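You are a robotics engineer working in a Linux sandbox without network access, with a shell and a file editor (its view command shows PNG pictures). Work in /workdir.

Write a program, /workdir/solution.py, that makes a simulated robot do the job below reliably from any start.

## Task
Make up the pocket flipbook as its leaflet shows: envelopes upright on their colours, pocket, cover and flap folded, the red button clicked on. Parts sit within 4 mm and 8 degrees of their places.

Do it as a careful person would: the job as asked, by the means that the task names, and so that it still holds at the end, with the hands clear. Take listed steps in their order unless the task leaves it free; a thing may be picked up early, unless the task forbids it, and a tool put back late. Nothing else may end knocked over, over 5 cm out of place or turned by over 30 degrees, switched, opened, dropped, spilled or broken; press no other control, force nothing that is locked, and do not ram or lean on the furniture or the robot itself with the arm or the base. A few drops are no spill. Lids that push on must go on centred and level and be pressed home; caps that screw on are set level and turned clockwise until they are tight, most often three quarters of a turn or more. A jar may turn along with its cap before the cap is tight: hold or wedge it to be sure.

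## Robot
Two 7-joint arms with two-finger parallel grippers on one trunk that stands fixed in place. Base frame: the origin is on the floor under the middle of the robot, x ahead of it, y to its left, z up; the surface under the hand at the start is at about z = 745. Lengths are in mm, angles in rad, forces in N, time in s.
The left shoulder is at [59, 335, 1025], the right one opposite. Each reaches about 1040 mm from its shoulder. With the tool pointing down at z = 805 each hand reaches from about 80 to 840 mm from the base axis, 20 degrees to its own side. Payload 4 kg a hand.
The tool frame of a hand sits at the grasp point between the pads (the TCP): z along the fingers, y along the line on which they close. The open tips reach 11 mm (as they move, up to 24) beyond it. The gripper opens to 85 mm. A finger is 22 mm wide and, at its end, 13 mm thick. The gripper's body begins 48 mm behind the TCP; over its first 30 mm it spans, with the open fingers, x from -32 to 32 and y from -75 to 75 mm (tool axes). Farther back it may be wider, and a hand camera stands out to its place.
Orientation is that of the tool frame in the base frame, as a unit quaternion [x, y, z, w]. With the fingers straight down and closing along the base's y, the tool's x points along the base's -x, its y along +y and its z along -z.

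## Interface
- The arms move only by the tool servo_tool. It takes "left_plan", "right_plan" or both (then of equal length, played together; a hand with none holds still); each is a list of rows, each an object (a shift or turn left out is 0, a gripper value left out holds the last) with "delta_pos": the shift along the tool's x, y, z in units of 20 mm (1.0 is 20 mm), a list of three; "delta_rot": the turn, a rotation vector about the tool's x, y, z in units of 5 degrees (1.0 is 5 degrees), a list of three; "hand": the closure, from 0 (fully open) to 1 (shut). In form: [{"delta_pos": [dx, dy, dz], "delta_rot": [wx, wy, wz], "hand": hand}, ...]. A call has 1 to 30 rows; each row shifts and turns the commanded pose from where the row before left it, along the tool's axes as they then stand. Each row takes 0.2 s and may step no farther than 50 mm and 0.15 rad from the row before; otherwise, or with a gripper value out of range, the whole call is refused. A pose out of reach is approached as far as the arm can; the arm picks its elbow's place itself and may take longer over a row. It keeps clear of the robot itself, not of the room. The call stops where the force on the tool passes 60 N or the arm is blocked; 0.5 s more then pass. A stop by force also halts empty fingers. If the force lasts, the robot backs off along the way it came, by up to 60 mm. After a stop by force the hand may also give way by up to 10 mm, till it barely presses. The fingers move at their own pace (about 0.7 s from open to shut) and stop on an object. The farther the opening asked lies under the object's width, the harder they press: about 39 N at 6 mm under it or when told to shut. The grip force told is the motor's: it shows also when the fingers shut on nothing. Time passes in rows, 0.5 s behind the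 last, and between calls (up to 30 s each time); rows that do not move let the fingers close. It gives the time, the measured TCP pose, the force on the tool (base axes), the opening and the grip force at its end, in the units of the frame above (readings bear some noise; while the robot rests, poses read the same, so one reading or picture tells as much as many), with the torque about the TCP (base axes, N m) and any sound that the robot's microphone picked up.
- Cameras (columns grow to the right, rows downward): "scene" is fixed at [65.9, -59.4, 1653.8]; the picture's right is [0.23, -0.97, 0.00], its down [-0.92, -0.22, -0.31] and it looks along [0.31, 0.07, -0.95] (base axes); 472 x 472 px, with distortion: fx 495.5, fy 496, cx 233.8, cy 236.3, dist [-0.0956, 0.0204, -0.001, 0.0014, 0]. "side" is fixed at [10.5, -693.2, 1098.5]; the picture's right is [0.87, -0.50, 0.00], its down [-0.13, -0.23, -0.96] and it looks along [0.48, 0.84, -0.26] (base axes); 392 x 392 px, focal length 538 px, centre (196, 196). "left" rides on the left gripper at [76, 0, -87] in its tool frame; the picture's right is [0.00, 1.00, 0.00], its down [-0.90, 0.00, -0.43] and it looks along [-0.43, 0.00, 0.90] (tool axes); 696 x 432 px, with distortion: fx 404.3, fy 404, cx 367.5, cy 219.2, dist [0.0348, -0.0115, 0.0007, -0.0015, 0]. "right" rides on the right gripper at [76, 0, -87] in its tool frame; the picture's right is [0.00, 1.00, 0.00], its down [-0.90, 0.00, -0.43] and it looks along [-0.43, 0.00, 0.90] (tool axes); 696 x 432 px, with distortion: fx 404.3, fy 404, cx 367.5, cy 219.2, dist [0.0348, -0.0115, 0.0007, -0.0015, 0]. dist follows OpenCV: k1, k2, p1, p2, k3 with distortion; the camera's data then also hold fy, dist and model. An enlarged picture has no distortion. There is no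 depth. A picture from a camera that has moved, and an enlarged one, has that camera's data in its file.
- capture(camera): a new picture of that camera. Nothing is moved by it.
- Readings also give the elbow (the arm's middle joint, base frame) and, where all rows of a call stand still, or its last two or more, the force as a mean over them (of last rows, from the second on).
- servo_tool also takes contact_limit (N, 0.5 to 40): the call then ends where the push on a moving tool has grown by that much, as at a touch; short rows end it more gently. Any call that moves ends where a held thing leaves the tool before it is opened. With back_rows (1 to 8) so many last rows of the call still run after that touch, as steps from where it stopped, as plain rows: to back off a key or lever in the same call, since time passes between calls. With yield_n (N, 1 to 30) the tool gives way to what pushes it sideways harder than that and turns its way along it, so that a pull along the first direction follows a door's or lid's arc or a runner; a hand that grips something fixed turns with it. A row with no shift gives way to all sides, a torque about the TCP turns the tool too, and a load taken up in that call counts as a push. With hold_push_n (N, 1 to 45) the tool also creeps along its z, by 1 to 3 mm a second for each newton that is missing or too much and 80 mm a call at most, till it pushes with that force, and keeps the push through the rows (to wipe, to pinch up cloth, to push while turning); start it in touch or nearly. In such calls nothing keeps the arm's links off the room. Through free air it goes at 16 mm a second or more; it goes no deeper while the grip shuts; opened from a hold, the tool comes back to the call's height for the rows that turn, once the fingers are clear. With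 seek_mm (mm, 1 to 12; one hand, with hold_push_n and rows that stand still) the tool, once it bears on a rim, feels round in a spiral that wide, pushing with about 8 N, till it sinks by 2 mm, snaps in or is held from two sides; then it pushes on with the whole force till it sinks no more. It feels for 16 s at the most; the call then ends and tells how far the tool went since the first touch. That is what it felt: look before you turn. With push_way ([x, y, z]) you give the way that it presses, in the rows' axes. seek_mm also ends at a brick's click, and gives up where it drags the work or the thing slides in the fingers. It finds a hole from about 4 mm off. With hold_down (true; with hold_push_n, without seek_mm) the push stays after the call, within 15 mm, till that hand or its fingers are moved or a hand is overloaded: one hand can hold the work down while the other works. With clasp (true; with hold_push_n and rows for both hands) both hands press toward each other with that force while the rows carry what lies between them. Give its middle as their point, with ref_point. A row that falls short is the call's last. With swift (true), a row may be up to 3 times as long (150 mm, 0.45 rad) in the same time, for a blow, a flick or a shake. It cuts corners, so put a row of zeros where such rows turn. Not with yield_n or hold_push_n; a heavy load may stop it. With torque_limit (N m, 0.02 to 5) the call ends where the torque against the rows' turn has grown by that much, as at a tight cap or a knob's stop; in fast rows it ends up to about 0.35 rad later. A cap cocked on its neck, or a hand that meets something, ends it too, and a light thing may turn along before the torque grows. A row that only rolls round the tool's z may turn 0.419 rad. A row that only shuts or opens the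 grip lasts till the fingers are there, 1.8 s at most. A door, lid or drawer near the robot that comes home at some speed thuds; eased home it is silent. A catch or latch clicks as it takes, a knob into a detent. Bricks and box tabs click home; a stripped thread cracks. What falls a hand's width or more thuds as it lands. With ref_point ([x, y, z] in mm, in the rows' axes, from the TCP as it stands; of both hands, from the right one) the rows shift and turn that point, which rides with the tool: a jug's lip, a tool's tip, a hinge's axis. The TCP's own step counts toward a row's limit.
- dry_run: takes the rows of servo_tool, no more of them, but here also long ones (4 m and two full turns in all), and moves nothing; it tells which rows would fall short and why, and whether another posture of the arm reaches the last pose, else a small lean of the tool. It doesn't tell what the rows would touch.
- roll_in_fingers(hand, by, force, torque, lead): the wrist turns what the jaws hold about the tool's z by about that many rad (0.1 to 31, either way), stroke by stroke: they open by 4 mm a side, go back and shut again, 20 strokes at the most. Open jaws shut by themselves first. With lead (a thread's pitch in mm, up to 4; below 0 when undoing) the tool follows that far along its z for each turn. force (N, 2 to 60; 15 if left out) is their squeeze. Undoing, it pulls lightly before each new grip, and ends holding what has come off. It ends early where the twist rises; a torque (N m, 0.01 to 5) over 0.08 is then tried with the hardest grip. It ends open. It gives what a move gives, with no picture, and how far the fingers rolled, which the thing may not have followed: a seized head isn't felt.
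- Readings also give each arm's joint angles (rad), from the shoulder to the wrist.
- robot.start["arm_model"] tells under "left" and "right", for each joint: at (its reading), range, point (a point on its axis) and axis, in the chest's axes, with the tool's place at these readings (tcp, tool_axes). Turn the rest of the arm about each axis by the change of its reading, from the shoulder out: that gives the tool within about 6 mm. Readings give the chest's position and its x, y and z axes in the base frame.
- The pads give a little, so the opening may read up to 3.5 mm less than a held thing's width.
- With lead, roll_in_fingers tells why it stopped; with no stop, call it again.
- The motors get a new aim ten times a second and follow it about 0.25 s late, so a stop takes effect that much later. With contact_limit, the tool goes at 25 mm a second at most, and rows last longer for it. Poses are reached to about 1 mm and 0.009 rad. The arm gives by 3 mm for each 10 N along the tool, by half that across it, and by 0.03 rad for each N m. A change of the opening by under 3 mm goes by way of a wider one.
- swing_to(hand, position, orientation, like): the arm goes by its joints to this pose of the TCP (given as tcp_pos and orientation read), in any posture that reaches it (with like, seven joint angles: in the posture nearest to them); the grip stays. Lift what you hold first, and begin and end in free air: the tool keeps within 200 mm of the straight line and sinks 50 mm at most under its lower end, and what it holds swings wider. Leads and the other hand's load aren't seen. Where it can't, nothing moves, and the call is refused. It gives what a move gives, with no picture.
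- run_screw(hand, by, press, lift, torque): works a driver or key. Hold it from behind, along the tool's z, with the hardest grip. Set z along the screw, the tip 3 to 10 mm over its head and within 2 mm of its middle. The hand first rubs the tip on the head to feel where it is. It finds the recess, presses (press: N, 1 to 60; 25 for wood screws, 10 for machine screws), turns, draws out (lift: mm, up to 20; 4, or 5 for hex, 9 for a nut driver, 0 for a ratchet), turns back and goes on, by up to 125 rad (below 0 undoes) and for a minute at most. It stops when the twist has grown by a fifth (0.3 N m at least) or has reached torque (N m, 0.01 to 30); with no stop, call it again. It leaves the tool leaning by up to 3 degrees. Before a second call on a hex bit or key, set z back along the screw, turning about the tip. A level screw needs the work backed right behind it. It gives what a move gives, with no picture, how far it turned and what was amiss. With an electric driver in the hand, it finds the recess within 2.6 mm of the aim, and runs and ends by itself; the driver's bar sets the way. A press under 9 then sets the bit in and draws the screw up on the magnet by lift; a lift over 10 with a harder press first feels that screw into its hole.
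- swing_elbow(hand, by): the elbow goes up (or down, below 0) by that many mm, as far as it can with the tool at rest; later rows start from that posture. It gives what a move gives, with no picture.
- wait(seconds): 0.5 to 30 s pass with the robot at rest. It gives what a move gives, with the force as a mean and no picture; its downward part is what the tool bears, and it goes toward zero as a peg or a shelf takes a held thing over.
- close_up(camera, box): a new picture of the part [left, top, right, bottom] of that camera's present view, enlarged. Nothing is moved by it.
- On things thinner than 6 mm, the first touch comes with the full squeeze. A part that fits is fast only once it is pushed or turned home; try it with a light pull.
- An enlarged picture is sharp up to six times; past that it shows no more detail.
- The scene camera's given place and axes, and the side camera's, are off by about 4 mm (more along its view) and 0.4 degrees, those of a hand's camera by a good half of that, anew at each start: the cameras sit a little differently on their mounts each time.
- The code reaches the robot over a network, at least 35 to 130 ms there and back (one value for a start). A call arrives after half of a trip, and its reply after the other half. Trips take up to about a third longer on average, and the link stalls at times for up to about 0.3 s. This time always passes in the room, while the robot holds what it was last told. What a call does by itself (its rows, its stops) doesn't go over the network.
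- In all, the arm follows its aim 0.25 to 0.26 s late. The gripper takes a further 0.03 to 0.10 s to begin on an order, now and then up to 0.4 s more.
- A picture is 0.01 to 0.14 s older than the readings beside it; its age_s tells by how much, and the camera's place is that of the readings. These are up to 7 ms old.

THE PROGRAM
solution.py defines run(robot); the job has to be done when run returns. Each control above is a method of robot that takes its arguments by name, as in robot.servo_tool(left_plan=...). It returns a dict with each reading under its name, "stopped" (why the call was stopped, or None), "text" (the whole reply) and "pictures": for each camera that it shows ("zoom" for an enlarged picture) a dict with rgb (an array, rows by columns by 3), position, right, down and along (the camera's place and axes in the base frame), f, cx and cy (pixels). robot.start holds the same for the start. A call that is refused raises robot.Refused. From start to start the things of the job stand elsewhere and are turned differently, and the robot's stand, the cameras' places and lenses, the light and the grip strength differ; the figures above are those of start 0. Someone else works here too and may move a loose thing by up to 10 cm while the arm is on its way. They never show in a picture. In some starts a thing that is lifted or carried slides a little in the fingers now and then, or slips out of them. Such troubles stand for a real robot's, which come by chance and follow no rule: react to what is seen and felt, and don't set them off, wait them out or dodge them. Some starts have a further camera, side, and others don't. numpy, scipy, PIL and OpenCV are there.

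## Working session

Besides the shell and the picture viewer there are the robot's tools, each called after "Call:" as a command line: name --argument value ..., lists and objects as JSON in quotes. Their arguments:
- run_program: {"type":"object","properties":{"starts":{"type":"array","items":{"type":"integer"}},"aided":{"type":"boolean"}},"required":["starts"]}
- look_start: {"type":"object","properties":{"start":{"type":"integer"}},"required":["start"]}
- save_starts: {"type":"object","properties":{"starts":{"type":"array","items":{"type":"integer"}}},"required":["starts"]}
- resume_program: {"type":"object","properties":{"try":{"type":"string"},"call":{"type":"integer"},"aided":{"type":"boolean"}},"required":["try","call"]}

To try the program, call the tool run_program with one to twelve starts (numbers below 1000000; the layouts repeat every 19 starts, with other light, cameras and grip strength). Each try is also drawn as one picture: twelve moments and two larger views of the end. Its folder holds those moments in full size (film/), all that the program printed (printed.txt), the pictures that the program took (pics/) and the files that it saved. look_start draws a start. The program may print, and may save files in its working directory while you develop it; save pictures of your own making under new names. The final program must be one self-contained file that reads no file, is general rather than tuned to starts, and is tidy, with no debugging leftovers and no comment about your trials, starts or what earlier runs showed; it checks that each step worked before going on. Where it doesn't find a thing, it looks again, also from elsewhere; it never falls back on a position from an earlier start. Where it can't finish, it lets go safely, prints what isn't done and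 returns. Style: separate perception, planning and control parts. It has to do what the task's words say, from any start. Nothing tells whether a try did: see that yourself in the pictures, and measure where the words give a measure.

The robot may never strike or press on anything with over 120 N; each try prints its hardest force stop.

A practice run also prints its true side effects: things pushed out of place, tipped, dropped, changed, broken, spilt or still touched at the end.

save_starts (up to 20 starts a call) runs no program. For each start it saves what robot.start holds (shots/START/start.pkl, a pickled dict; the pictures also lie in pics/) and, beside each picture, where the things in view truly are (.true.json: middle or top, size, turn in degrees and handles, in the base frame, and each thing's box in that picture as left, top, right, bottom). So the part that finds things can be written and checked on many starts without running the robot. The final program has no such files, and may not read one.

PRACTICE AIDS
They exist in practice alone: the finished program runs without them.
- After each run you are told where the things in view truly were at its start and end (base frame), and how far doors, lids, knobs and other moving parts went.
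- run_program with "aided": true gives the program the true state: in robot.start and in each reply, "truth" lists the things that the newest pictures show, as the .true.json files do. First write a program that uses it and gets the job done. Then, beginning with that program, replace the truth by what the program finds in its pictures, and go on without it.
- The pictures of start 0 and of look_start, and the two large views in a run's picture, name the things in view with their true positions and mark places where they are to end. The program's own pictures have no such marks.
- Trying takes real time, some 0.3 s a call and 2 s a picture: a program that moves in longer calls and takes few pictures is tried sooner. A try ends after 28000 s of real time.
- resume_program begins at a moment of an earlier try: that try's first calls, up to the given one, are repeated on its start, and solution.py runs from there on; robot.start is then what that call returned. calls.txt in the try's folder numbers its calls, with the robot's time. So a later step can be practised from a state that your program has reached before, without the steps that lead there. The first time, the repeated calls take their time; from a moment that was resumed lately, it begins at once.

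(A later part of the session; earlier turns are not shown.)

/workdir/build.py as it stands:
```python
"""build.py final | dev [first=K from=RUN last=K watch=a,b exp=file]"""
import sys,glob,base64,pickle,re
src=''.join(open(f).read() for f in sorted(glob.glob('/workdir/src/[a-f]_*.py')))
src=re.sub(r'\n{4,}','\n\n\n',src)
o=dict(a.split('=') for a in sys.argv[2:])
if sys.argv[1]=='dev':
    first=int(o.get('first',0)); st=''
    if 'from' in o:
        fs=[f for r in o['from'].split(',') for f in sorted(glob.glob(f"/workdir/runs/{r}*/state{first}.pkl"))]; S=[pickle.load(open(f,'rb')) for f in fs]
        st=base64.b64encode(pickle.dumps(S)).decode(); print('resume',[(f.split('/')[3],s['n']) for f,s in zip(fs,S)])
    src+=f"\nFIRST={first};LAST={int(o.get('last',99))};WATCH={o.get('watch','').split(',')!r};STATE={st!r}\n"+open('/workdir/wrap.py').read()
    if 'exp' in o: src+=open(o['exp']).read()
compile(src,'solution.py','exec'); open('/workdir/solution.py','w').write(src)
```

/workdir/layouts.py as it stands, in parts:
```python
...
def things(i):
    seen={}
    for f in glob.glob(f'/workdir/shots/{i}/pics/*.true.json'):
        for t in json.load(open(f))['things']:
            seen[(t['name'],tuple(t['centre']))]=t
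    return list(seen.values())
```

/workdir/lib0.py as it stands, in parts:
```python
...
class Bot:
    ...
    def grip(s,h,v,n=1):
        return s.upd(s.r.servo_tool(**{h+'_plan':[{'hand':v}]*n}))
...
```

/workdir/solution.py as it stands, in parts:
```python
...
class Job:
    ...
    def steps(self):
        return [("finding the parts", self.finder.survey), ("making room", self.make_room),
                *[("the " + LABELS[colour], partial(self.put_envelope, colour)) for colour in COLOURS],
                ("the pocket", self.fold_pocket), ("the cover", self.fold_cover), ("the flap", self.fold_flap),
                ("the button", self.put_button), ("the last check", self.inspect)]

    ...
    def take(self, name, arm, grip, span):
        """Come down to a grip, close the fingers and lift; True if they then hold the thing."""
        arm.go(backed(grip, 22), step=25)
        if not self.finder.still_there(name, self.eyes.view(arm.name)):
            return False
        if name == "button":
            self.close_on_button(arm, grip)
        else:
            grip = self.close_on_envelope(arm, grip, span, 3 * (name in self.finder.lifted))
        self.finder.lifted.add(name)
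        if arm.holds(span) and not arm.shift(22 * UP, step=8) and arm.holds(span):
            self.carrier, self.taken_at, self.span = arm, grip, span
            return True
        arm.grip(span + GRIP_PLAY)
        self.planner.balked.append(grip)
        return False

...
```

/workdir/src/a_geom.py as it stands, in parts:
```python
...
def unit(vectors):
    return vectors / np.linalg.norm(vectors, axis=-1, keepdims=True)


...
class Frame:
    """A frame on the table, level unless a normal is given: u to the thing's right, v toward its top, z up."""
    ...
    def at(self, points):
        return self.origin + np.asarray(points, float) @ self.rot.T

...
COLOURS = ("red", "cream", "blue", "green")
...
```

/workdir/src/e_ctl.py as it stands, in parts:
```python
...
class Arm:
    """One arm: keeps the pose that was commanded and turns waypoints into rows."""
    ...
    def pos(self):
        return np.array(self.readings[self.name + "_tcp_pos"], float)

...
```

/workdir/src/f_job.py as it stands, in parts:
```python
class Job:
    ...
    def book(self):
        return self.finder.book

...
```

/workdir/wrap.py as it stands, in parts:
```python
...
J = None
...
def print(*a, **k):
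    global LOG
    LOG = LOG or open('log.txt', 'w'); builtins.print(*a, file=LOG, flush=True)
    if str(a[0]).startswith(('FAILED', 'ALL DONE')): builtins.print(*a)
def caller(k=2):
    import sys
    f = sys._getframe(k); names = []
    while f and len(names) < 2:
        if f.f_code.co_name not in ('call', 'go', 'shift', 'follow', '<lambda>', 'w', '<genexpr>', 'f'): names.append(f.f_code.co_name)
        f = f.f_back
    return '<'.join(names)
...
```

```bash
cd /workdir; cat > exp_drop2.py <<'E'

# own drop test: each envelope is let go once, just after its first lift or a little way toward the book
DROPS = set()
_shift = Arm.shift
def shift_drop(self, by, **k):
    r = _shift(self, by, **k)
    if caller(2).startswith('take') and k.get('step') == 8 and self.width > 40:
        name = [c for c in COLOURS if c in J.finder.lifted][-1]
        if name not in DROPS:
            rng = np.random.default_rng(int(abs(J.book.origin[0]) * 1000) + len(DROPS)); DROPS.add(name); far = 0
            if name in ('cream', 'green'):
                far = rng.uniform(8, 90); _shift(self, far * unit((J.book.at([-45, 0, 0]) - self.pos) * [1, 1, 0]), step=25)
            self.grip(self.width + 5); print('   DROP', name, round(far))
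            if far: J.finder.things[name] = Frame(*self.pos[:2], J.finder.things[name].yaw, 30)
    return r
Arm.shift = shift_drop
E
python build.py dev last=5 exp=exp_drop2.py
```

```text
(no output)
```

Call:
run_program --starts '[300,22,32,35,24,29]' --aided true

```text
start 300: the program ran to its end; ended at 591 s after 279 calls; force stops 0; side effects: none; picture: runs/124_start300/film.png
truly, at the start (base frame, mm): scored flipbook middle [430.0, -76.0, 755.0], turned -97.0 degrees; hook-backed envelope middle [520.0, 108.0, 759.0], turned -87.0 degrees; hook-backed envelope middle [309.0, -249.0, 759.0], turned -97.0 degrees; hook-backed envelope middle [394.0, -259.0, 759.0], turned -97.0 degrees; hook-backed envelope middle [434.0, 103.0, 759.0], turned -87.0 degrees; closure button middle [529.0, -309.0, 751.0], turned 77.0 degrees; snowy roof middle [422.0, 198.0, 775.0], turned -90.0 degrees; window wall middle [519.0, 230.0, 780.0], turned -90.0 degrees; envelope rest middle [477.0, 105.0, 751.0], turned 3.0 degrees; tall fir half middle [581.0, 210.0, 797.0], turned -90.0 degrees; scored flipbook cover middle [442.0, 16.0, 751.0], turned to 6.9 degrees (shut 90.0, open 0.0); gable wall middle [581.0, 294.0, 806.0], turned -90.0 degrees; battery tea light middle [320.0, 205.0, 763.0], turned -90.0 degrees; short fir half middle [519.0, 314.0, 785.0], turned -90.0 degrees; scored flipbook spine middle [436.0, -29.0, 746.0], turned to -0.0 degrees (shut 90.0, open 0.0); envelope rest middle [352.0, -254.0, 751.0], turned -7.0 degrees
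truly, at the end (base frame, mm): scored flipbook middle [428.0, -79.0, 755.0], turned -98.0 degrees; hook-backed envelope middle [474.0, 10.0, 748.0], turned -98.0 degrees; hook-backed envelope middle [411.0, 19.0, 748.0], turned -98.0 degrees; hook-backed envelope middle [459.0, -82.0, 748.0], turned -98.0 degrees; hook-backed envelope middle [399.0, -74.0, 748.0], turned -98.0 degrees; closure button middle [522.0, -13.0, 751.0], turned 79.0 degrees; scored flipbook cover middle [441.0, 14.0, 746.0], turned to 3.3 degrees (shut 90.0, open 0.0); scored flipbook spine middle [435.0, -31.0, 746.0], turned to -3.0 degrees (shut 90.0, open 0.0); scored flipbook gusset middle [366.0, -70.0, 746.0], turned to 1.2 degrees (shut 90.0, open 0.0); envelope rest middle [479.0, 108.0, 751.0], turned 2.0 degrees; scored flipbook pocket middle [349.0, -79.0, 751.0], turned to 20.0 degrees (shut 90.0, open 0.0); scored flipbook wing middle [421.0, -127.0, 746.0], turned to 0.5 degrees (shut 90.0, open 0.0); scored flipbook closure flap middle [418.0, -148.0, 752.0], turned to 22.0 degrees (shut 90.0, open 0.0); snowy roof middle [422.0, 198.0, 775.0], turned -90.0 degrees; battery tea light middle [320.0, 205.0, 763.0], turned -90.0 degrees; window wall middle [519.0, 230.0, 780.0], turned -90.0 degrees
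truly, parts that move: scored flipbook cover turns from 90 (shut) to 0 (open) degrees: 6.9 at the start, 2.8 to 6.9 on the way, 3.3 at the end; scored flipbook spine turns from 90 (shut) to 0 (open) degrees: -0 at the start, -3.2 to 0.5 on the way, -3 at the end; scored flipbook gusset turns from 90 (shut) to 0 (open) degrees: -0 at the start, -0 to 1.2 on the way, 1.2 at the end; scored flipbook pocket turns from 90 (shut) to 0 (open) degrees: 20 at the start, 20 to 20 on the way, 20 at the end; scored flipbook wing turns from 90 (shut) to 0 (open) degrees: -0 at the start, -0 to 0.5 on the way, 0.5 at the end; scored flipbook closure flap turns from 90 (shut) to 0 (open) degrees: 22 at the start, 22 to 22 on the way, 22 at the end
ALL DONE 279 590.5

start 22: the program ran to its end; ended at 499 s after 221 calls; force stops 0; side effects: none; picture: runs/124_start22/film.png
truly, at the start (base frame, mm): scored flipbook middle [452.0, -33.0, 755.0], turned -86.0 degrees; hook-backed envelope middle [480.0, 137.0, 759.0], turned -80.0 degrees; hook-backed envelope middle [407.0, -232.0, 759.0], turned -90.0 degrees; hook-backed envelope middle [493.0, -233.0, 759.0], turned -90.0 degrees; hook-backed envelope middle [395.0, 122.0, 759.0], turned -80.0 degrees; closure button middle [461.0, -135.0, 751.0], turned -157.0 degrees; scored flipbook cover middle [446.0, 60.0, 751.0], turned to 6.9 degrees (shut 90.0, open 0.0); envelope rest middle [438.0, 130.0, 751.0], turned 10.0 degrees; snowy roof middle [472.0, 248.0, 775.0], turned -90.0 degrees; window wall middle [569.0, 280.0, 780.0], turned -90.0 degrees; tall fir half middle [631.0, 260.0, 797.0], turned -90.0 degrees; pocket flipbook leaflet middle [668.0, -84.0, 878.0], turned -90.0 degrees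; scored flipbook spine middle [449.0, 14.0, 746.0], turned to -0.0 degrees (shut 90.0, open 0.0); envelope rest middle [450.0, -233.0, 751.0], turned 0.0 degrees; scored flipbook closure flap middle [458.0, -103.0, 752.0], turned to 22.0 degrees (shut 90.0, open 0.0); gable wall middle [631.0, 344.0, 806.0], turned -90.0 degrees
truly, at the end (base frame, mm): scored flipbook middle [463.0, -41.0, 755.0], turned -84.0 degrees; hook-backed envelope middle [484.0, 56.0, 748.0], turned -83.0 degrees; hook-backed envelope middle [407.0, -232.0, 759.0], turned -90.0 degrees; hook-backed envelope middle [493.0, -233.0, 759.0], turned -90.0 degrees; hook-backed envelope middle [434.0, 55.0, 748.0], turned -80.0 degrees; closure button middle [461.0, -135.0, 751.0], turned -157.0 degrees; village base middle [400.0, 480.0, 754.0], turned -90.0 degrees; battery tea light middle [370.0, 255.0, 763.0], turned -90.0 degrees; door wall middle [569.0, 448.0, 796.0], turned -90.0 degrees; snowy roof middle [472.0, 248.0, 775.0], turned -90.0 degrees; short fir half middle [569.0, 364.0, 785.0], turned -90.0 degrees; window wall middle [569.0, 532.0, 790.0], turned -90.0 degrees; envelope rest middle [450.0, -233.0, 751.0], turned 0.0 degrees; window wall middle [569.0, 280.0, 780.0], turned -90.0 degrees; window wall middle [631.0, 428.0, 790.0], turned -90.0 degrees; gable wall middle [631.0, 344.0, 806.0], turned -90.0 degrees
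truly, parts that move: scored flipbook cover turns from 90 (shut) to 0 (open) degrees: 6.9 at the start, 3 to 6.9 on the way, 3.4 at the end; scored flipbook spine turns from 90 (shut) to 0 (open) degrees: -0 at the start, -3.2 to -0 on the way, -2.9 at the end; scored flipbook closure flap turns from 90 (shut) to 0 (open) degrees: 22 at the start, 22 to 22 on the way, 22 at the end; scored flipbook wing turns from 90 (shut) to 0 (open) degrees: -0 at the start, -0 to -0 on the way, -0 at the end; scored flipbook pocket turns from 90 (shut) to 0 (open) degrees: 20 at the start, 20 to 20 on the way, 20 at the end; scored flipbook gusset turns from 90 (shut) to 0 (open) degrees: -0 at the start, -0 to -0 on the way, -0 at the end
FAILED the cream envelope the cream envelope did not come to lie on its colour

start 32: the program ran to its end; ended at 598 s after 279 calls; force stops 0; side effects: none; picture: runs/124_start32/film.png
truly, at the start (base frame, mm): scored flipbook middle [381.0, -88.0, 755.0], turned -74.0 degrees; hook-backed envelope middle [397.0, 87.0, 759.0], turned -91.0 degrees; hook-backed envelope middle [323.0, -283.0, 759.0], turned -106.0 degrees; hook-backed envelope middle [405.0, -306.0, 759.0], turned -106.0 degrees; hook-backed envelope middle [311.0, 88.0, 759.0], turned -91.0 degrees; closure button middle [279.0, -41.0, 751.0], turned -109.0 degrees; tall fir half middle [531.0, 210.0, 797.0], turned -90.0 degrees; window wall middle [469.0, 230.0, 780.0], turned -90.0 degrees; envelope rest middle [364.0, -294.0, 751.0], turned -16.0 degrees; snowy roof middle [372.0, 198.0, 775.0], turned -90.0 degrees; envelope rest middle [354.0, 87.0, 751.0], turned -1.0 degrees; gable wall middle [531.0, 294.0, 806.0], turned -90.0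 degrees; scored flipbook closure flap middle [401.0, -156.0, 752.0], turned to 22.0 degrees (shut 90.0, open 0.0); scored flipbook cover middle [355.0, 1.0, 751.0], turned to 6.9 degrees (shut 90.0, open 0.0); pocket flipbook leaflet middle [626.0, -107.0, 878.0], turned -87.0 degrees; short fir half middle [469.0, 314.0, 785.0], turned -90.0 degrees
truly, at the end (base frame, mm): scored flipbook middle [413.0, -105.0, 755.0], turned -92.0 degrees; hook-backed envelope middle [448.0, -14.0, 748.0], turned -92.0 degrees; hook-backed envelope middle [384.0, -9.0, 748.0], turned -92.0 degrees; hook-backed envelope middle [445.0, -105.0, 748.0], turned -92.0 degrees; hook-backed envelope middle [380.0, -105.0, 748.0], turned -92.0 degrees; closure button middle [500.0, -36.0, 751.0], turned -109.0 degrees; scored flipbook cover middle [416.0, -12.0, 746.0], turned to 3.3 degrees (shut 90.0, open 0.0); scored flipbook spine middle [415.0, -57.0, 746.0], turned to -3.0 degrees (shut 90.0, open 0.0); scored flipbook gusset middle [350.0, -103.0, 746.0], turned to 0.9 degrees (shut 90.0, open 0.0); envelope rest middle [355.0, 88.0, 751.0], turned -1.0 degrees; scored flipbook pocket middle [334.0, -113.0, 751.0], turned to 20.0 degrees (shut 90.0, open 0.0); scored flipbook wing middle [411.0, -154.0, 746.0], turned to 0.8 degrees (shut 90.0, open 0.0); scored flipbook closure flap middle [410.0, -175.0, 753.0], turned to 22.0 degrees (shut 90.0, open 0.0); snowy roof middle [372.0, 198.0, 775.0], turned -90.0 degrees; battery tea light middle [270.0, 205.0, 763.0], turned -90.0 degrees; pocket flipbook leaflet middle [626.0, -107.0, 878.0], turned -87.0 degrees
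truly, parts that move: scored flipbook closure flap turns from 90 (shut) to 0 (open) degrees: 22 at the start, 22 to 22 on the way, 22 at the end; scored flipbook cover turns from 90 (shut) to 0 (open) degrees: 6.9 at the start, 2.9 to 6.9 on the way, 3.3 at the end; scored flipbook spine turns from 90 (shut) to 0 (open) degrees: -0 at the start, -3.2 to 0.6 on the way, -3 at the end; scored flipbook gusset turns from 90 (shut) to 0 (open) degrees: -0 at the start, -0 to 1.3 on the way, 0.9 at the end; scored flipbook wing turns from 90 (shut) to 0 (open) degrees: -0 at the start, -0 to 1 on the way, 0.8 at the end; scored flipbook pocket turns from 90 (shut) to 0 (open) degrees: 20 at the start, 20 to 20 on the way, 20 at the end
ALL DONE 279 598.4

start 35: the program ran to its end; ended at 474 s after 254 calls; force stops 0; side effects: none; picture: runs/124_start35/film.png
truly, at the start (base frame, mm): scored flipbook middle [429.0, -41.0, 755.0], turned -100.0 degrees; hook-backed envelope middle [398.0, 151.0, 759.0], turned -88.0 degrees; hook-backed envelope middle [331.0, -211.0, 759.0], turned -110.0 degrees; hook-backed envelope middle [412.0, -240.0, 759.0], turned -110.0 degrees; hook-backed envelope middle [312.0, 148.0, 759.0], turned -88.0 degrees; closure button middle [368.0, -125.0, 751.0], turned 73.0 degrees; window wall middle [519.0, 280.0, 780.0], turned -90.0 degrees; tall fir half middle [581.0, 260.0, 797.0], turned -90.0 degrees; pocket flipbook leaflet middle [629.0, -63.0, 878.0], turned -86.0 degrees; snowy roof middle [422.0, 248.0, 775.0], turned -90.0 degrees; gable wall middle [581.0, 344.0, 806.0], turned -90.0 degrees; envelope rest middle [371.0, -226.0, 751.0], turned -20.0 degrees; scored flipbook closure flap middle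 [417.0, -110.0, 752.0], turned to 22.0 degrees (shut 90.0, open 0.0); short fir half middle [519.0, 364.0, 785.0], turned -90.0 degrees; scored flipbook wing middle [420.0, -89.0, 746.0], turned to -0.0 degrees (shut 90.0, open 0.0); envelope rest middle [355.0, 150.0, 751.0], turned 2.0 degrees
truly, at the end (base frame, mm): scored flipbook middle [434.0, -42.0, 755.0], turned -99.0 degrees; hook-backed envelope middle [480.0, 45.0, 748.0], turned -99.0 degrees; hook-backed envelope middle [417.0, 55.0, 748.0], turned -98.0 degrees; hook-backed envelope middle [466.0, -47.0, 748.0], turned -99.0 degrees; hook-backed envelope middle [404.0, -36.0, 748.0], turned -99.0 degrees; closure button middle [313.0, 32.0, 751.0], turned 50.0 degrees; scored flipbook cover middle [449.0, 51.0, 746.0], turned to 3.2 degrees (shut 90.0, open 0.0); scored flipbook spine middle [442.0, 5.0, 746.0], turned to -3.0 degrees (shut 90.0, open 0.0); scored flipbook gusset middle [373.0, -32.0, 746.0], turned to 0.9 degrees (shut 90.0, open 0.0); envelope rest middle [355.0, 150.0, 751.0], turned 2.0 degrees; scored flipbook pocket middle [355.0, -41.0, 751.0], turned to 20.0 degrees (shut 90.0, open 0.0); scored flipbook wing middle [427.0, -90.0, 746.0], turned to 0.5 degrees (shut 90.0, open 0.0); scored flipbook closure flap middle [423.0, -111.0, 752.0], turned to 22.0 degrees (shut 90.0, open 0.0); snowy roof middle [422.0, 248.0, 775.0], turned -90.0 degrees; battery tea light middle [320.0, 255.0, 763.0], turned -90.0 degrees; pocket flipbook leaflet middle [629.0, -63.0, 878.0], turned -86.0 degrees
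truly, parts that move: scored flipbook closure flap turns from 90 (shut) to 0 (open) degrees: 22 at the start, 22 to 22 on the way, 22 at the end; scored flipbook wing turns from 90 (shut) to 0 (open) degrees: -0 at the start, -0 to 0.5 on the way, 0.5 at the end; scored flipbook spine turns from 90 (shut) to 0 (open) degrees: -0 at the start, -3.1 to 0.5 on the way, -3 at the end; scored flipbook cover turns from 90 (shut) to 0 (open) degrees: 6.9 at the start, 1.2 to 6.9 on the way, 3.2 at the end; scored flipbook gusset turns from 90 (shut) to 0 (open) degrees: -0 at the start, -0 to 0.9 on the way, 0.9 at the end; scored flipbook pocket turns from 90 (shut) to 0 (open) degrees: 20 at the start, 20 to 20 on the way, 20 at the end
ALL DONE 254 474.2

start 24: the program ran to its end; ended at 788 s after 359 calls; force stops 0; side effects: none; picture: runs/124_start24/film.png
truly, at the start (base frame, mm): scored flipbook middle [381.0, -38.0, 755.0], turned -96.0 degrees; hook-backed envelope middle [412.0, 212.0, 759.0], turned -87.0 degrees; hook-backed envelope middle [297.0, -158.0, 759.0], turned -106.0 degrees; hook-backed envelope middle [379.0, -182.0, 759.0], turned -106.0 degrees; hook-backed envelope middle [326.0, 207.0, 759.0], turned -87.0 degrees; closure button middle [276.0, 118.0, 751.0], turned 149.0 degrees; tall fir half middle [531.0, 310.0, 797.0], turned -90.0 degrees; window wall middle [469.0, 330.0, 780.0], turned -90.0 degrees; gable wall middle [531.0, 394.0, 806.0], turned -90.0 degrees; snowy roof middle [372.0, 298.0, 775.0], turned -90.0 degrees; short fir half middle [469.0, 414.0, 785.0], turned -90.0 degrees; envelope rest middle [369.0, 210.0, 751.0], turned 3.0 degrees; pocket flipbook leaflet middle [608.0, 22.0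, 878.0], turned -77.0 degrees; scored flipbook closure flap middle [374.0, -108.0, 752.0], turned to 22.0 degrees (shut 90.0, open 0.0); envelope rest middle [338.0, -170.0, 751.0], turned -16.0 degrees; scored flipbook wing middle [376.0, -86.0, 746.0], turned to -0.0 degrees (shut 90.0, open 0.0)
truly, at the end (base frame, mm): scored flipbook middle [369.0, -38.0, 755.0], turned -102.0 degrees; hook-backed envelope middle [418.0, 46.0, 748.0], turned -102.0 degrees; hook-backed envelope middle [360.0, 54.0, 748.0], turned -100.0 degrees; hook-backed envelope middle [400.0, -44.0, 748.0], turned -102.0 degrees; hook-backed envelope middle [339.0, -32.0, 748.0], turned -102.0 degrees; closure button middle [276.0, 118.0, 751.0], turned 149.0 degrees; door wall middle [469.0, 498.0, 796.0], turned -90.0 degrees; short fir half middle [469.0, 414.0, 785.0], turned -90.0 degrees; snowy roof middle [372.0, 298.0, 775.0], turned -90.0 degrees; village base middle [300.0, 530.0, 754.0], turned -90.0 degrees; window wall middle [469.0, 330.0, 780.0], turned -90.0 degrees; battery tea light middle [270.0, 305.0, 763.0], turned -90.0 degrees; gable wall middle [531.0, 394.0, 806.0], turned -90.0 degrees; window wall middle [469.0, 582.0, 790.0], turned -90.0 degrees; window wall middle [531.0, 478.0, 790.0], turned -90.0 degrees; tall fir half middle [531.0, 310.0, 797.0], turned -90.0 degrees
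truly, parts that move: scored flipbook closure flap turns from 90 (shut) to 0 (open) degrees: 22 at the start, 0.9 to 22 on the way, 7.8 at the end; scored flipbook wing turns from 90 (shut) to 0 (open) degrees: -0 at the start, -3.2 to 0.5 on the way, -0.7 at the end; scored flipbook spine turns from 90 (shut) to 0 (open) degrees: -0 at the start, -3.2 to 0.6 on the way, -2.9 at the end; scored flipbook cover turns from 90 (shut) to 0 (open) degrees: 6.9 at the start, 2.9 to 6.9 on the way, 3.4 at the end; scored flipbook gusset turns from 90 (shut) to 0 (open) degrees: -0 at the start, -0 to 0.9 on the way, 0.8 at the end; scored flipbook pocket turns from 90 (shut) to 0 (open) degrees: 20 at the start, 20 to 20 on the way, 20 at the end
FAILED the green envelope the green envelope did not come to lie on its colour

start 29: the program ran to its end; ended at 456 s after 243 calls; force stops 0; side effects: none; picture: runs/124_start29/film.png
truly, at the start (base frame, mm): scored flipbook middle [428.0, 43.0, 755.0], turned -67.0 degrees; hook-backed envelope middle [527.0, 235.0, 759.0], turned -103.0 degrees; hook-backed envelope middle [409.0, -123.0, 759.0], turned -86.0 degrees; hook-backed envelope middle [495.0, -117.0, 759.0], turned -86.0 degrees; hook-backed envelope middle [443.0, 255.0, 759.0], turned -103.0 degrees; closure button middle [338.0, -78.0, 751.0], turned -162.0 degrees; envelope rest middle [452.0, -120.0, 751.0], turned 4.0 degrees; scored flipbook closure flap middle [455.0, -22.0, 752.0], turned to 22.0 degrees (shut 90.0, open 0.0); scored flipbook wing middle [447.0, -2.0, 746.0], turned to -0.0 degrees (shut 90.0, open 0.0); scored flipbook pocket middle [360.0, 3.0, 751.0], turned to 20.0 degrees (shut 90.0, open 0.0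); scored flipbook cover middle [393.0, 129.0, 751.0], turned to 6.9 degrees (shut 90.0, open 0.0); envelope rest middle [485.0, 245.0, 751.0], turned -13.0 degrees; snowy roof middle [472.0, 348.0, 775.0], turned -90.0 degrees; scored flipbook gusset middle [371.0, 19.0, 746.0], turned to -0.0 degrees (shut 90.0, open 0.0); scored flipbook spine middle [410.0, 87.0, 746.0], turned to -0.0 degrees (shut 90.0, open 0.0); battery tea light middle [370.0, 355.0, 763.0], turned -90.0 degrees
truly, at the end (base frame, mm): scored flipbook middle [432.0, 50.0, 755.0], turned -73.0 degrees; hook-backed envelope middle [433.0, 148.0, 748.0], turned -73.0 degrees; hook-backed envelope middle [374.0, 130.0, 748.0], turned -73.0 degrees; hook-backed envelope middle [463.0, 60.0, 748.0], turned -72.0 degrees; hook-backed envelope middle [403.0, 39.0, 748.0], turned -73.0 degrees; closure button middle [473.0, 155.0, 751.0], turned -163.0 degrees; scored flipbook cover middle [404.0, 139.0, 746.0], turned to 3.3 degrees (shut 90.0, open 0.0); scored flipbook spine middle [418.0, 95.0, 746.0], turned to -3.0 degrees (shut 90.0, open 0.0); scored flipbook gusset middle [372.0, 31.0, 746.0], turned to 0.9 degrees (shut 90.0, open 0.0); scored flipbook pocket middle [360.0, 16.0, 751.0], turned to 20.0 degrees (shut 90.0, open 0.0); scored flipbook wing middle [446.0, 4.0, 746.0], turned to 0.5 degrees (shut 90.0, open 0.0); envelope rest middle [485.0, 245.0, 751.0], turned -13.0 degrees; scored flipbook closure flap middle [453.0, -18.0, 749.0], turned to 9.1 degrees (shut 90.0, open 0.0); battery tea light middle [370.0, 355.0, 763.0], turned -90.0 degrees; snowy roof middle [472.0, 348.0, 775.0], turned -90.0 degrees; envelope rest middle [452.0, -120.0, 751.0], turned 4.0 degrees
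truly, parts that move: scored flipbook closure flap turns from 90 (shut) to 0 (open) degrees: 22 at the start, 2.6 to 22 on the way, 9.1 at the end; scored flipbook wing turns from 90 (shut) to 0 (open) degrees: -0 at the start, -1.3 to 0.5 on the way, 0.5 at the end; scored flipbook pocket turns from 90 (shut) to 0 (open) degrees: 20 at the start, 20 to 20 on the way, 20 at the end; scored flipbook cover turns from 90 (shut) to 0 (open) degrees: 6.9 at the start, 2.8 to 6.9 on the way, 3.3 at the end; scored flipbook gusset turns from 90 (shut) to 0 (open) degrees: -0 at the start, -0 to 0.9 on the way, 0.9 at the end; scored flipbook spine turns from 90 (shut) to 0 (open) degrees: -0 at the start, -3.2 to 0.5 on the way, -3 at the end
ALL DONE 243 455.6
```

```bash
cd /workdir; cp old/cand_122.py solution.py; f(){ grep -vE "snowflake|follow|>>|   level| book True|grip " $1 | cut -c1-135 | sed 's/close_on_envelope/coe/;s/put_envelope/pe/'; }; f runs/124_start22/log.txt | sed -n '/== 3/,$p'; echo; f runs/124_start24/log.txt | sed -n '/== 5/,$p'
```

```text
== 3 the cream envelope @call 72 t=178
 76 see cream True (395.5,123.2,-80.2,h13) err [ 1.1 -0.7] 0.2 z12 t0
   DROP cream 67
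 85 TAKE FAILED cream 2 [-97.6 -21.4  34.4] [0.  0.  0.5]
 89 see cream True (423.1,64.2,-80.0,h1) err [1.3 0.7] -1.0 z4 t3
 91 see cream True (423.1,64.5,-81.0,h1) err [1.6 0.6] 0.0 z4 t3
 DRAG [-98.5 -21.6   1.2] False
 95 level<coe l press  [-98.  -22.3   5.5] F [ 0. -2.  4.] w53.4/0
 98 TAKE FAILED cream 3 [-98.1 -21.6   8.7] [ 0.8 -0.3 -0.5]
 101 see cream True (424.7,61.6,-81.0,h1) err [-1.5 -0.4] 0.0 z4 t3
 DRAG [-97.1 -18.8   0.6] False
 105 level<coe l press  [-96.8 -18.4   5.9] F [-0. -0.  4.] w53.4/1
 108 TAKE FAILED cream 4 [-97.5 -19.    8.4] [-0.2  1.2 -0.5]
 112 see cream True (422.8,64.6,-80.0,h1) err [ 1.6 -0. ] -1.0 z4 t3
 DRAG [-99.  -19.1   1.2] False
 116 level<coe l press  [-110.3  -20.5    5.7] F [-1.  0.  3.] w52.4/0
 119 TAKE FAILED cream 5 [-110.3  -20.5    5.9] [-0.3  0.5 -0.1]
 123 see cream True (422.9,61.4,-80.0,h1) err [0.4 0.1] 0.0 z2 t1
 DRAG [-98.3 -18.3   0.6] False
 127 level<coe l press  [-108.9  -18.8    3.7] F [-1. -0.  4.] w52.8/0
 129 level<coe l press  [-108.3  -19.2    2.7] F [-1.  0.  3.] w52.8/1
 132 TAKE FAILED cream 6 [-107.8  -18.7    4.9] [-0.3  0.8 -0.2]
 136 see cream True (425.0,61.8,-80.0,h1) err [ 0.7 -0.1] 0.0 z2 t0
 DRAG [-98.3 -19.    0.6] False
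 140 level<coe l press  [-97.7 -19.3   3.8] F [ 0. -1.  4.] w52.8/0
 143 TAKE FAILED cream 7 [-97.  -18.6   6.1] [-0.4  0.9  0.6]
 147 see cream True (425.0,60.4,-81.0,h1) err [-0.6  0.1] 1.0 z2 t0
 DRAG [-98.2 -19.    0.6] False
 151 level<coe l press  [-98.3 -18.4   3.6] F [-0.  1.  4.] w52.7/0
 153 level<coe l press  [-97.3 -19.    2.7] F [-1. -0.  6.] w52.7/1
 156 TAKE FAILED cream 8 [-96.5 -17.8   4.8] [-0.4 -0.2  0. ]
 159 see cream True (428.6,59.2,-80.0,h1) err [0.3 0.3] 0.0 z2 t1
 DRAG [-98.2 -18.8   0.6] False
 163 level<coe l press  [-109.2  -18.8    3.6] F [ 0. -0.  4.] w52.7/0
 165 level<coe l press  [-108.9  -18.8    2.6] F [-1.  0.  4.] w52.7/1
 168 TAKE FAILED cream 9 [-108.8  -18.8    4.9] [ 0.  -0.9  0. ]
 172 see cream True (431.2,60.1,-80.0,h1) err [1.2 0.6] -1.0 z2 t1
 DRAG [-98.8 -19.    0.6] False
 176 level<coe l press  [-98.8 -18.3   3.8] F [-1. -0.  4.] w53.4/0
 179 TAKE FAILED cream 10 [-97.6 -18.6   5.9] [ 0.7 -0.1 -0.3]
 182 see cream True (431.8,58.9,-81.0,h1) err [0.9 0.1] 0.0 z2 t0
 DRAG [-98.7 -19.    0.6] False
 186 level<coe l press  [-109.8  -19.6    3.5] F [-0. -1.  4.] w52.8/0
 188 level<coe l press  [-108.8  -19.2    2.6] F [-2.  0.  4.] w52.8/0
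 191 TAKE FAILED cream 11 [-109.2  -19.2    3.1] [0.2 0.2 0.7]
 194 see cream True (434.3,55.7,-82.0,h1) err [-0.4 -0.3] 1.0 z2 t0
 196 see cream True (434.3,55.9,-81.0,h1) err [-0.2 -0.3] 0.0 z2 t0
 DRAG [-98.2 -18.9   0.6] False
 200 level<coe l press  [-98.1 -18.2   3.7] F [-1. -2.  4.] w53.4/0
 202 level<coe l press  [-98.2 -18.3   2.9] F [-1. -1.  4.] w53.6/0
 205 TAKE FAILED cream 12 [-97.5 -18.2   4.9] [0.6 0.3 0.2]
 209 see cream True (433.4,56.6,-79.0,h1) err [0.7 0.5] -1.0 z2 t1
 DRAG [-98.8 -18.8   0.6] False
 213 level<coe l press  [-99.2 -18.1   4. ] F [ 0. -1.  3.] w53.1/0
 216 TAKE FAILED cream 13 [-99.2 -18.7   6. ] [0.3 0.  0.1]
FAILED the cream envelope the cream envelope did not come to lie on its colour
   # failed g-0 p20 s-3 c3 w-0 f22 [ 1.6 -0.3  0. ] -0.4 0 (r-245.6 v9.8 n16.1 t-0) (r-235.7 v-75.7 n16.0 t-0)

== 5 the green envelope @call 175 t=345
 178 see green True (295.4,-158.5,-106.0,h13) err [-0.9  1.4] 0.0 z12 t0
   DROP green 72
 190 TAKE FAILED green 4 [ 72.5 -46.4  35.6] [-0.3 -1.  -0.1]
 193 see green True (328.0,-96.2,-103.0,h5,t9) err [-0.6 -0.4] 0.0 z10 t22
 196 see green True (327.4,-95.6,-102.0,h10,t25) err [-0.5 -0.1] -1.0 z10 t22
 199 see green True (326.3,-95.3,-101.0,h10,t23) err [-0.5  1. ] -2.0 z10 t22
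 DRAG [ 73.  -48.1   9.9] [  4.  -34.8   0. ]
 202 drag_envelope<pe r touch True [ 72.2 -55.4   5.8] F [ 1.  0. -0.] w0.0/22
 203 drag_envelope<pe r press  [ 75.5 -89.1   1.1] F [1. 2. 5.] w0.0/22
 207 book False (382.4,-28.3,-96.5,h0) 5.1 err [-0.4  0.6] 0.5 z8 t0
 207 see green True (321.2,-95.5,-104.0,h4,t11) err [-0.7  0.8] 2.0 z4 t10
 210 see green True (321.1,-95.5,-104.0,h4,t11) err [-0.7  0.9] 2.0 z4 t10
 214 level<coe r press  [ 63.4 -51.7   6.6] F [1. 0. 5.] w53.5/0
 217 level<coe r press  [ 64.  -49.6   1.5] F [ 1. -1.  4.] w52.8/0
 220 TAKE FAILED green 5 [ 64.  -49.6   4.1] [ 0.  -0.5  0.3]
 223 see green True (322.3,-95.5,-103.0,h4,t12) err [1.3 1.1] -1.0 z4 t9
 DRAG [ 73.7 -50.5   4.5] [  3.9 -34.8   0. ]
 226 drag_envelope<pe r touch True [ 73.  -57.    3.5] F [1. 0. 1.] w0.1/24
 227 drag_envelope<pe r press  [ 77.1 -91.8   2.6] F [1. 1. 2.] w0.1/24
 232 book False (380.7,-27.9,-96.4,h0) 5.6 err [  6.4 -20.1] -4.6 z8 t0
 232 see green True (292.6,-96.3,-102.0,h1,t2) err [0.6 0.6] -2.0 z2 t8
 234 book False (380.7,-27.9,-96.4,h0) 5.6 err [  6.4 -20.1] -4.6 z8 t0
 234 see green True (292.9,-96.0,-103.0,h1,t1) err [0.9 0.4] -1.0 z2 t8
 238 level<coe r press  [ 77.5 -80.3   0.7] F [1. 0. 3.] w52.8/0
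 244 book False (380.7,-27.9,-96.4,h0) 5.6 err [  5.6 -22.2] -5.6 z8 t0
 246 book False (380.7,-27.9,-96.4,h0) 5.6 err [  5.6 -22.2] -5.6 z8 t0
 253 lay_envelope<pe r touch True [-94.6 -29.5   4. ] F [-0.  0.  1.] w43.9/12
 offset inf
 261 see green True (361.7,69.2,-96.0,h1) err [ 0.3 -0.7] 0.0 z2 t0
 264 see green True (361.8,69.0,-96.0,h1) err [ 0.1 -0.8] 0.0 z2 t0
 268 level<coe l press  [-97.4 -17.4   1.6] F [-1. -1.  4.] w71.6/1
 280 see green True (349.1,60.8,-101.0,h1) err [0.8 0. ] 0.0 z4 t4
 282 see green True (349.6,61.1,-101.0,h1) err [ 1.2 -0.4] 0.0 z4 t4
 286 level<coe l press  [-88.8 -28.2   2.7] F [ 1. -1.  3.] w53.2/1
 288 level<coe l press  [-88.9 -28.2   2.3] F [-1.  0.  3.] w53.7/1
 291 TAKE FAILED green 6 [-88.6 -27.7   5. ] [-0.3 -0.8 -0.1]
 295 see green True (350.3,59.4,-101.0,h1) err [-0.5 -0.4] 0.0 z2 t1
 DRAG [-87.5 -28.3   0.6] False
 299 level<coe l press  [-88.3 -27.5   2.8] F [-1. -1.  5.] w52.6/1
 301 level<coe l press  [-88.2 -28.4   2.4] F [0. 1. 3.] w52.6/0
 304 TAKE FAILED green 7 [-87.4 -28.4   6.2] [ 0.2 -0.7 -0.1]
 308 see green True (351.8,59.2,-101.0,h1) err [ 1.3 -0.5] 0.0 z2 t1
 DRAG [-88.1 -28.2   0.6] False
 312 level<coe l press  [-98.5 -28.6   1.9] F [0. 1. 2.] w52.3/0
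 315 TAKE FAILED green 8 [-98.1 -28.3   5.5] [-0.2 -0.1 -0.1]
 319 see green True (353.3,57.7,-100.0,h1) err [-0.3 -0.4] -1.0 z2 t1
 DRAG [-87.3 -27.6   0.6] False
 323 level<coe l press  [-98.  -28.1   2.6] F [ 0. -0.  3.] w53.0/0
 326 TAKE FAILED green 9 [-97.9 -28.4   5.8] [ 0.1 -0.2  0.1]
 330 see green True (353.4,57.4,-101.0,h1) err [ 0.5 -0.3] 0.0 z2 t1
 DRAG [-87.8 -27.8   0.6] False
 334 level<coe l press  [-78.5 -26.9   3.2] F [-0. -1.  4.] w52.5/0
 336 level<coe l press  [-78.6 -26.3   2.7] F [0. 0. 3.] w52.5/1
 339 TAKE FAILED green 10 [-77.9 -26.5   4.8] [-1.1 -0.1  0.5]
 343 see green True (359.1,55.3,-100.0,h1) err [-0.7 -0.2] 0.0 z2 t1
 346 see green True (359.1,55.6,-100.0,h1) err [-0.3 -0.1] 0.0 z2 t1
 DRAG [-87.4 -27.9   0.6] False
 350 level<coe l press  [-86.7 -28.3   2.6] F [-0. -1.  4.] w53.2/0
 352 level<coe l press  [-86.4 -28.9   2.6] F [-0.  0.  3.] w53.2/1
 355 TAKE FAILED green 11 [-86.3 -28.2   4.9] [-0.6 -0.3 -0.2]
FAILED the green envelope the green envelope did not come to lie on its colour
   # failed g1 p20 s-3 c3 w-1 f8 [2.2 0.9 0. ] -0.2 0
```

```bash
cd /workdir; f(){ grep -E "close_on_envelope.*(grip|press)|take.*grip|TAKE|>>.*(left the|leaves|slip|held)|lay_envelope.*touch" $1 | cut -c1-150 | sed 's/close_on_envelope/coe/;s/put_envelope/pe/;s/<take//;s/level<coe/lv/' | awk '{printf "%s | ", $0} /TAKE|lay_env/{print ""}' | sed 's/  */ /g; s/F \[[^]]*\]//g' ; }; echo 22; f runs/124_start22/log.txt | tail -11 | head -6; echo 24;  f runs/124_start24/log.txt | tail -9; echo 123/32; f runs/123_start32/log.txt | sed -n 7,11p; echo; for s in 300 22 35 24 29; do f runs/123_start$s/log.txt | grep "lv " ; done; echo 124; for s in 300 32 35 29; do f runs/124_start$s/log.txt | grep "lv " ; done
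```

```text
22
 95 lv l press [-98. -22.3 5.5]  w53.4/0 | 97 coe l grip [-98. -21.4 6.4]  w41.5/1 | 98 take<pe l grip [-98.1 -21.6 8.7]  w53.4/0 | 98 TAKE FAILED cream 3 [-98.1 -21.6 8.7] [ 0.8 -0.3 -0.5] | 
 105 lv l press [-96.8 -18.4 5.9]  w53.4/1 | 107 coe l grip [-97.2 -18.6 6. ]  w41.6/1 | 108 take<pe l grip [-97.5 -19. 8.4]  w52.4/0 | 108 TAKE FAILED cream 4 [-97.5 -19. 8.4] [-0.2 1.2 -0.5] | 
 116 lv l press [-110.3 -20.5 5.7]  w52.4/0 | 118 coe l grip [-110.4 -20.5 4.1]  w40.4/0 | 119 take<pe l grip [-110.3 -20.5 5.9]  w52.2/0 | 119 TAKE FAILED cream 5 [-110.3 -20.5 5.9] [-0.3 0.5 -0.1] | 
 127 lv l press [-108.9 -18.8 3.7]  w52.8/0 | 129 lv l press [-108.3 -19.2 2.7]  w52.8/1 | 131 coe l grip [-107.7 -18.5 2.8]  w40.9/1 | 132 take<pe l grip [-107.8 -18.7 4.9]  w52.8/0 | 132 TAKE FAILED cream 6 [-107.8 -18.7 4.9] [-0.3 0.8 -0.2] | 
 140 lv l press [-97.7 -19.3 3.8]  w52.8/0 | 142 coe l grip [-97. -18.6 3.9]  w40.8/0 | 143 take<pe l grip [-97. -18.6 6.1]  w52.7/0 | 143 TAKE FAILED cream 7 [-97. -18.6 6.1] [-0.4 0.9 0.6] | 
 151 lv l press [-98.3 -18.4 3.6]  w52.7/0 | 153 lv l press [-97.3 -19. 2.7]  w52.7/1 | 155 coe l grip [-96.2 -17.8 2.9]  w40.9/1 | 156 take<pe l grip [-96.5 -17.8 4.8]  w52.7/0 | 156 TAKE FAILED cream 8 [-96.5 -17.8 4.8] [-0.4 -0.2 0. ] | 
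24
 186 coe r grip [137.7 -71.2 11.1]  w62.6/14 | 189 shift_drop r grip [ 72.6 -46.4 34.6]  w66.9/0 | 190 take<pe r grip [ 72.5 -46.4 35.6]  w70.6/0 | 190 TAKE FAILED green 4 [ 72.5 -46.4 35.6] [-0.3 -1. -0.1] | 
 214 lv r press [ 63.4 -51.7 6.6]  w53.5/0 | 217 lv r press [ 64. -49.6 1.5]  w52.8/0 | 219 coe r grip [ 63.9 -49.5 1.8]  w41.5/2 | 220 take<pe r grip [ 64. -49.6 4.1]  w53.0/0 | 220 TAKE FAILED green 5 [ 64. -49.6 4.1] [ 0. -0.5 0.3] | 
 238 lv r press [ 77.5 -80.3 0.7]  w52.8/0 | 240 coe r grip [ 77.3 -79.2 0.8]  w43.9/11 | 253 lay_envelope<pe r touch True [-94.6 -29.5 4. ]  w43.9/12 | 
 268 lv l press [-97.4 -17.4 1.6]  w71.6/1 | 270 coe l grip [-96.2 -17.1 1.9]  w62.7/13 | >> 275 servo_tool stopped in row 4 (left hand): the held thing left the tool; the commanded pose is now the measured one ['stopped in row 4 (left ha | 286 lv l press [-88.8 -28.2 2.7]  w53.2/1 | 288 lv l press [-88.9 -28.2 2.3]  w53.7/1 | 290 coe l grip [-88.5 -27.6 2.9]  w41.9/1 | 291 take<pe l grip [-88.6 -27.7 5. ]  w52.6/0 | 291 TAKE FAILED green 6 [-88.6 -27.7 5. ] [-0.3 -0.8 -0.1] | 
 299 lv l press [-88.3 -27.5 2.8]  w52.6/1 | 301 lv l press [-88.2 -28.4 2.4]  w52.6/0 | 303 coe l grip [-87. -28. 3.2]  w40.9/1 | 304 take<pe l grip [-87.4 -28.4 6.2]  w52.3/0 | 304 TAKE FAILED green 7 [-87.4 -28.4 6.2] [ 0.2 -0.7 -0.1] | 
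 312 lv l press [-98.5 -28.6 1.9]  w52.3/0 | 314 coe l grip [-98. -27.9 2.6]  w42.0/4 | 315 take<pe l grip [-98.1 -28.3 5.5]  w52.5/0 | 315 TAKE FAILED green 8 [-98.1 -28.3 5.5] [-0.2 -0.1 -0.1] | 
 323 lv l press [-98. -28.1 2.6]  w53.0/0 | 325 coe l grip [-97.9 -28.1 3.6]  w41.5/1 | 326 take<pe l grip [-97.9 -28.4 5.8]  w52.5/0 | 326 TAKE FAILED green 9 [-97.9 -28.4 5.8] [ 0.1 -0.2 0.1] | 
 334 lv l press [-78.5 -26.9 3.2]  w52.5/0 | 336 lv l press [-78.6 -26.3 2.7]  w52.5/1 | 338 coe l grip [-77.7 -26.5 2.4]  w41.5/3 | 339 take<pe l grip [-77.9 -26.5 4.8]  w53.2/0 | 339 TAKE FAILED green 10 [-77.9 -26.5 4.8] [-1.1 -0.1 0.5] | 
 350 lv l press [-86.7 -28.3 2.6]  w53.2/0 | 352 lv l press [-86.4 -28.9 2.6]  w53.2/1 | 354 coe l grip [-85.9 -28. 2.6]  w41.8/1 | 355 take<pe l grip [-86.3 -28.2 4.9]  w53.3/0 | 355 TAKE FAILED green 11 [-86.3 -28.2 4.9] [-0.6 -0.3 -0.2] | 
123/32
 242 lv r press [-0.7 27.8 3.3]  w53.2/1 | 244 lv r press [-1.7 29.2 2.3]  w52.5/0 | 246 coe r grip [-2. 29.7 2.6]  w41.9/2 | 247 take<pe r grip [-1.6 29.9 4.8]  w52.6/0 | 247 TAKE FAILED blue 4 [-1.6 29.9 4.8] [-0.6 0.2 0.3] | 
 255 lv r press [-1.1 28. 3.3]  w53.0/1 | 257 lv r press [-0.8 30.1 2.2]  w53.2/1 | 259 coe r grip [-1.6 28.2 2.9]  w41.3/1 | 260 take<pe r grip [-1.5 28.1 5. ]  w52.8/0 | 260 TAKE FAILED blue 5 [-1.5 28.1 5. ] [0.2 0.2 0. ] | 
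 267 lv r press [-11.5 28.7 2.9]  w53.0/2 | 269 lv r press [-11.6 29. 2.3]  w53.2/0 | 271 coe r grip [-12. 29.2 2.6]  w41.5/2 | 272 take<pe r grip [-11.8 29.5 4.9]  w53.2/0 | 272 TAKE FAILED blue 6 [-11.8 29.5 4.9] [ 0.6 0.4 -0.8] | 
 279 lv r press [-11.5 28.4 3.4]  w53.2/1 | 281 lv r press [-11.7 28.9 2.3]  w53.2/1 | 283 coe r grip [-12. 28.8 2.8]  w41.7/2 | 284 take<pe r grip [-11.8 28.9 4.9]  w53.4/0 | 284 TAKE FAILED blue 7 [-11.8 28.9 4.9] [ 0. -0.3 -1.2] | 
 292 lv r press [-0.8 27.7 1.4]  w71.0/0 | 294 coe r grip [-0.3 27.2 1.5]  w62.0/15 | 304 lay_envelope<pe r touch True [-0.2 31.2 1.8]  w62.0/15 | 

 230 lv r press [-82.9 -36.7 1.5]  w52.6/0 | 232 lv r press [-83. -36.4 1.3]  w52.9/1 | 234 coe r grip [-83.5 -36.3 0.7]  w43.9/11 | 244 lay_envelope<pe r touch True [-83.1 -31. 1.7]  w43.9/11 | 
 154 lv r press [-1.6 28.8 1.6]  w53.4/0 | 156 lv r press [-1.7 29.8 1.6]  w53.3/0 | 158 coe r grip [-2.2 31.1 2.6]  w42.1/3 | 159 take<pe r grip [-1.9 31. 5.5]  w53.3/0 | 159 TAKE FAILED blue 4 [-1.9 31. 5.5] [ 0.8 0.1 -0.3] | 
 215 lv l press [-93.2 -33.4 1.2]  w52.5/1 | 217 lv l press [-93.3 -33.2 0.7]  w52.5/1 | 219 coe l grip [-92.7 -33.3 1. ]  w44.1/13 | 228 lay_envelope<pe l touch True [-96.4 -31.3 1.5]  w44.1/13 | 
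 98 lv l press [-92.4 27.3 1.5]  w53.1/1 | 100 lv l press [-92.3 27.5 1.7]  w53.7/1 | 102 coe l grip [-91.8 28.6 1.4]  w43.7/10 | 113 lay_envelope<pe l touch True [-94.9 31.6 1.5]  w43.7/10 | 
 254 lv l press [-92.6 -34.2 1.9]  w71.2/0 | 256 coe l grip [-93.4 -34. 1.4]  w61.8/10 | 267 lay_envelope<pe l touch True [-93.3 -29.4 1.3]  w61.8/10 | 
 86 lv l press [-93.2 28.2 1.4]  w53.3/0 | 88 coe l grip [-93.7 28.2 1.6]  w44.1/13 | 99 lay_envelope<pe l touch True [-94.8 29.6 1.6]  w44.1/13 | 
 260 lv l press [-94.1 -34. 1.1]  w53.5/1 | 262 lv l press [-93.8 -33.7 0.7]  w52.9/1 | 264 coe l grip [-93.5 -33.2 0.8]  w44.0/11 | 275 lay_envelope<pe l touch True [-96.3 -29.8 1.8]  w44.0/11 | 
 76 lv l press [-143.5 158.2 -0.1]  w70.3/1 | 78 coe l grip [-142.5 158.3 -0.2]  w61.6/8 | 87 lay_envelope<pe l touch True [-93.5 15.6 1.7]  w61.6/7 | 
 99 lv l press [-94.3 22.1 1.5]  w53.2/0 | 101 coe l grip [-93.2 22.6 1.5]  w43.9/11 | 110 lay_envelope<pe l touch True [-93.6 30.8 1.7]  w43.9/11 | 
 243 lv l press [-92.7 -35.6 1.2]  w53.0/0 | 245 coe l grip [-92.1 -36.4 1.1]  w44.1/8 | 254 lay_envelope<pe l touch True [-92.4 -29.6 1.7]  w44.1/8 | 
124
 136 lv l press [-138.2 -13.8 9.6]  w71.3/1 | 139 lv l press [-138.5 -13.3 2.9]  w71.6/1 | 141 coe l grip [-138.5 -12.7 3. ]  w61.7/10 | 152 lay_envelope<pe l touch True [ -1.1 -35.2 1.7]  w61.7/10 | 
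 167 lv r press [ -1.8 -34.2 1.3]  w70.5/1 | 169 coe r grip [ -2.1 -34.3 1.8]  w62.1/14 | 180 lay_envelope<pe r touch True [ 0.7 -30.3 1.8]  w62.1/13 | 
 258 lv r press [146.6 -82. 4.1]  w53.3/0 | 260 coe r grip [146.6 -81.4 4.1]  w44.0/10 | 271 lay_envelope<pe r touch True [-104.6 -31.2 1.5]  w44.0/11 | 
 148 lv l press [-153.4 -82.8 10. ]  w53.3/0 | 150 coe l grip [-152.8 -83.3 9.7]  w44.0/18 | >> 153 servo_tool stopped in row 7 (left hand): the held thing left the tool; the commanded pose is now the measured one ['stopped in row 7 (left ha | >> 154 servo_tool stopped in row 1 (left hand): the held thing left the tool; the commanded pose is now the measured one ['stopped in row 1 (left ha | 165 lv r press [-12.9 -9.8 2.8]  w53.7/1 | 167 coe r grip [-13.6 -10.3 2.6]  w44.1/17 | 177 lay_envelope<pe r touch True [ 1.6 -31.8 1.7]  w44.1/17 | 
 258 lv r press [156.1 -76.2 12.4]  w52.6/1 | 260 coe r grip [156.1 -76.2 12.4]  w43.6/16 | 271 lay_envelope<pe r touch True [-92.5 -31.6 2.2]  w43.6/15 | 
 119 lv l press [-114.1 -115.1 0.1]  w53.3/0 | 121 coe l grip [-114. -115.1 -0.1]  w43.8/11 | 132 lay_envelope<pe l touch True [-12.6 -30.4 1.5]  w43.8/11 | 
 209 lv r press [122.6 -48.1 0. ]  w53.6/1 | 211 coe r grip [123.2 -48.9 -0. ]  w43.9/10 | 220 lay_envelope<pe r touch False [-78.7 -31.1 24.9]  w43.9/10 | 
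 234 lv l press [-78.9 -30.4 1.5]  w52.9/0 | 236 coe l grip [-78.3 -31. 1.2]  w44.1/12 | 246 lay_envelope<pe l touch True [-93.7 -30.3 1.5]  w44.1/11 | 
 119 lv l press [-137.8 81.6 2.4]  w53.5/0 | 121 lv l press [-137.8 80.3 0.7]  w53.6/1 | 123 coe l grip [-137.9 80. 0.4]  w43.9/8 | 134 lay_envelope<pe l touch True [ -9.2 -30.3 1.6]  w43.9/8 | 
 221 lv r press [ 83.1 -41.6 2.6]  w71.0/1 | 223 lv r press [ 83.4 -41.7 2.9]  w71.2/1 | 225 coe r grip [ 83.1 -41. 3.1]  w62.4/8 | 235 lay_envelope<pe r touch True [-92.8 -19.9 1.8]  w62.4/8 | 
```

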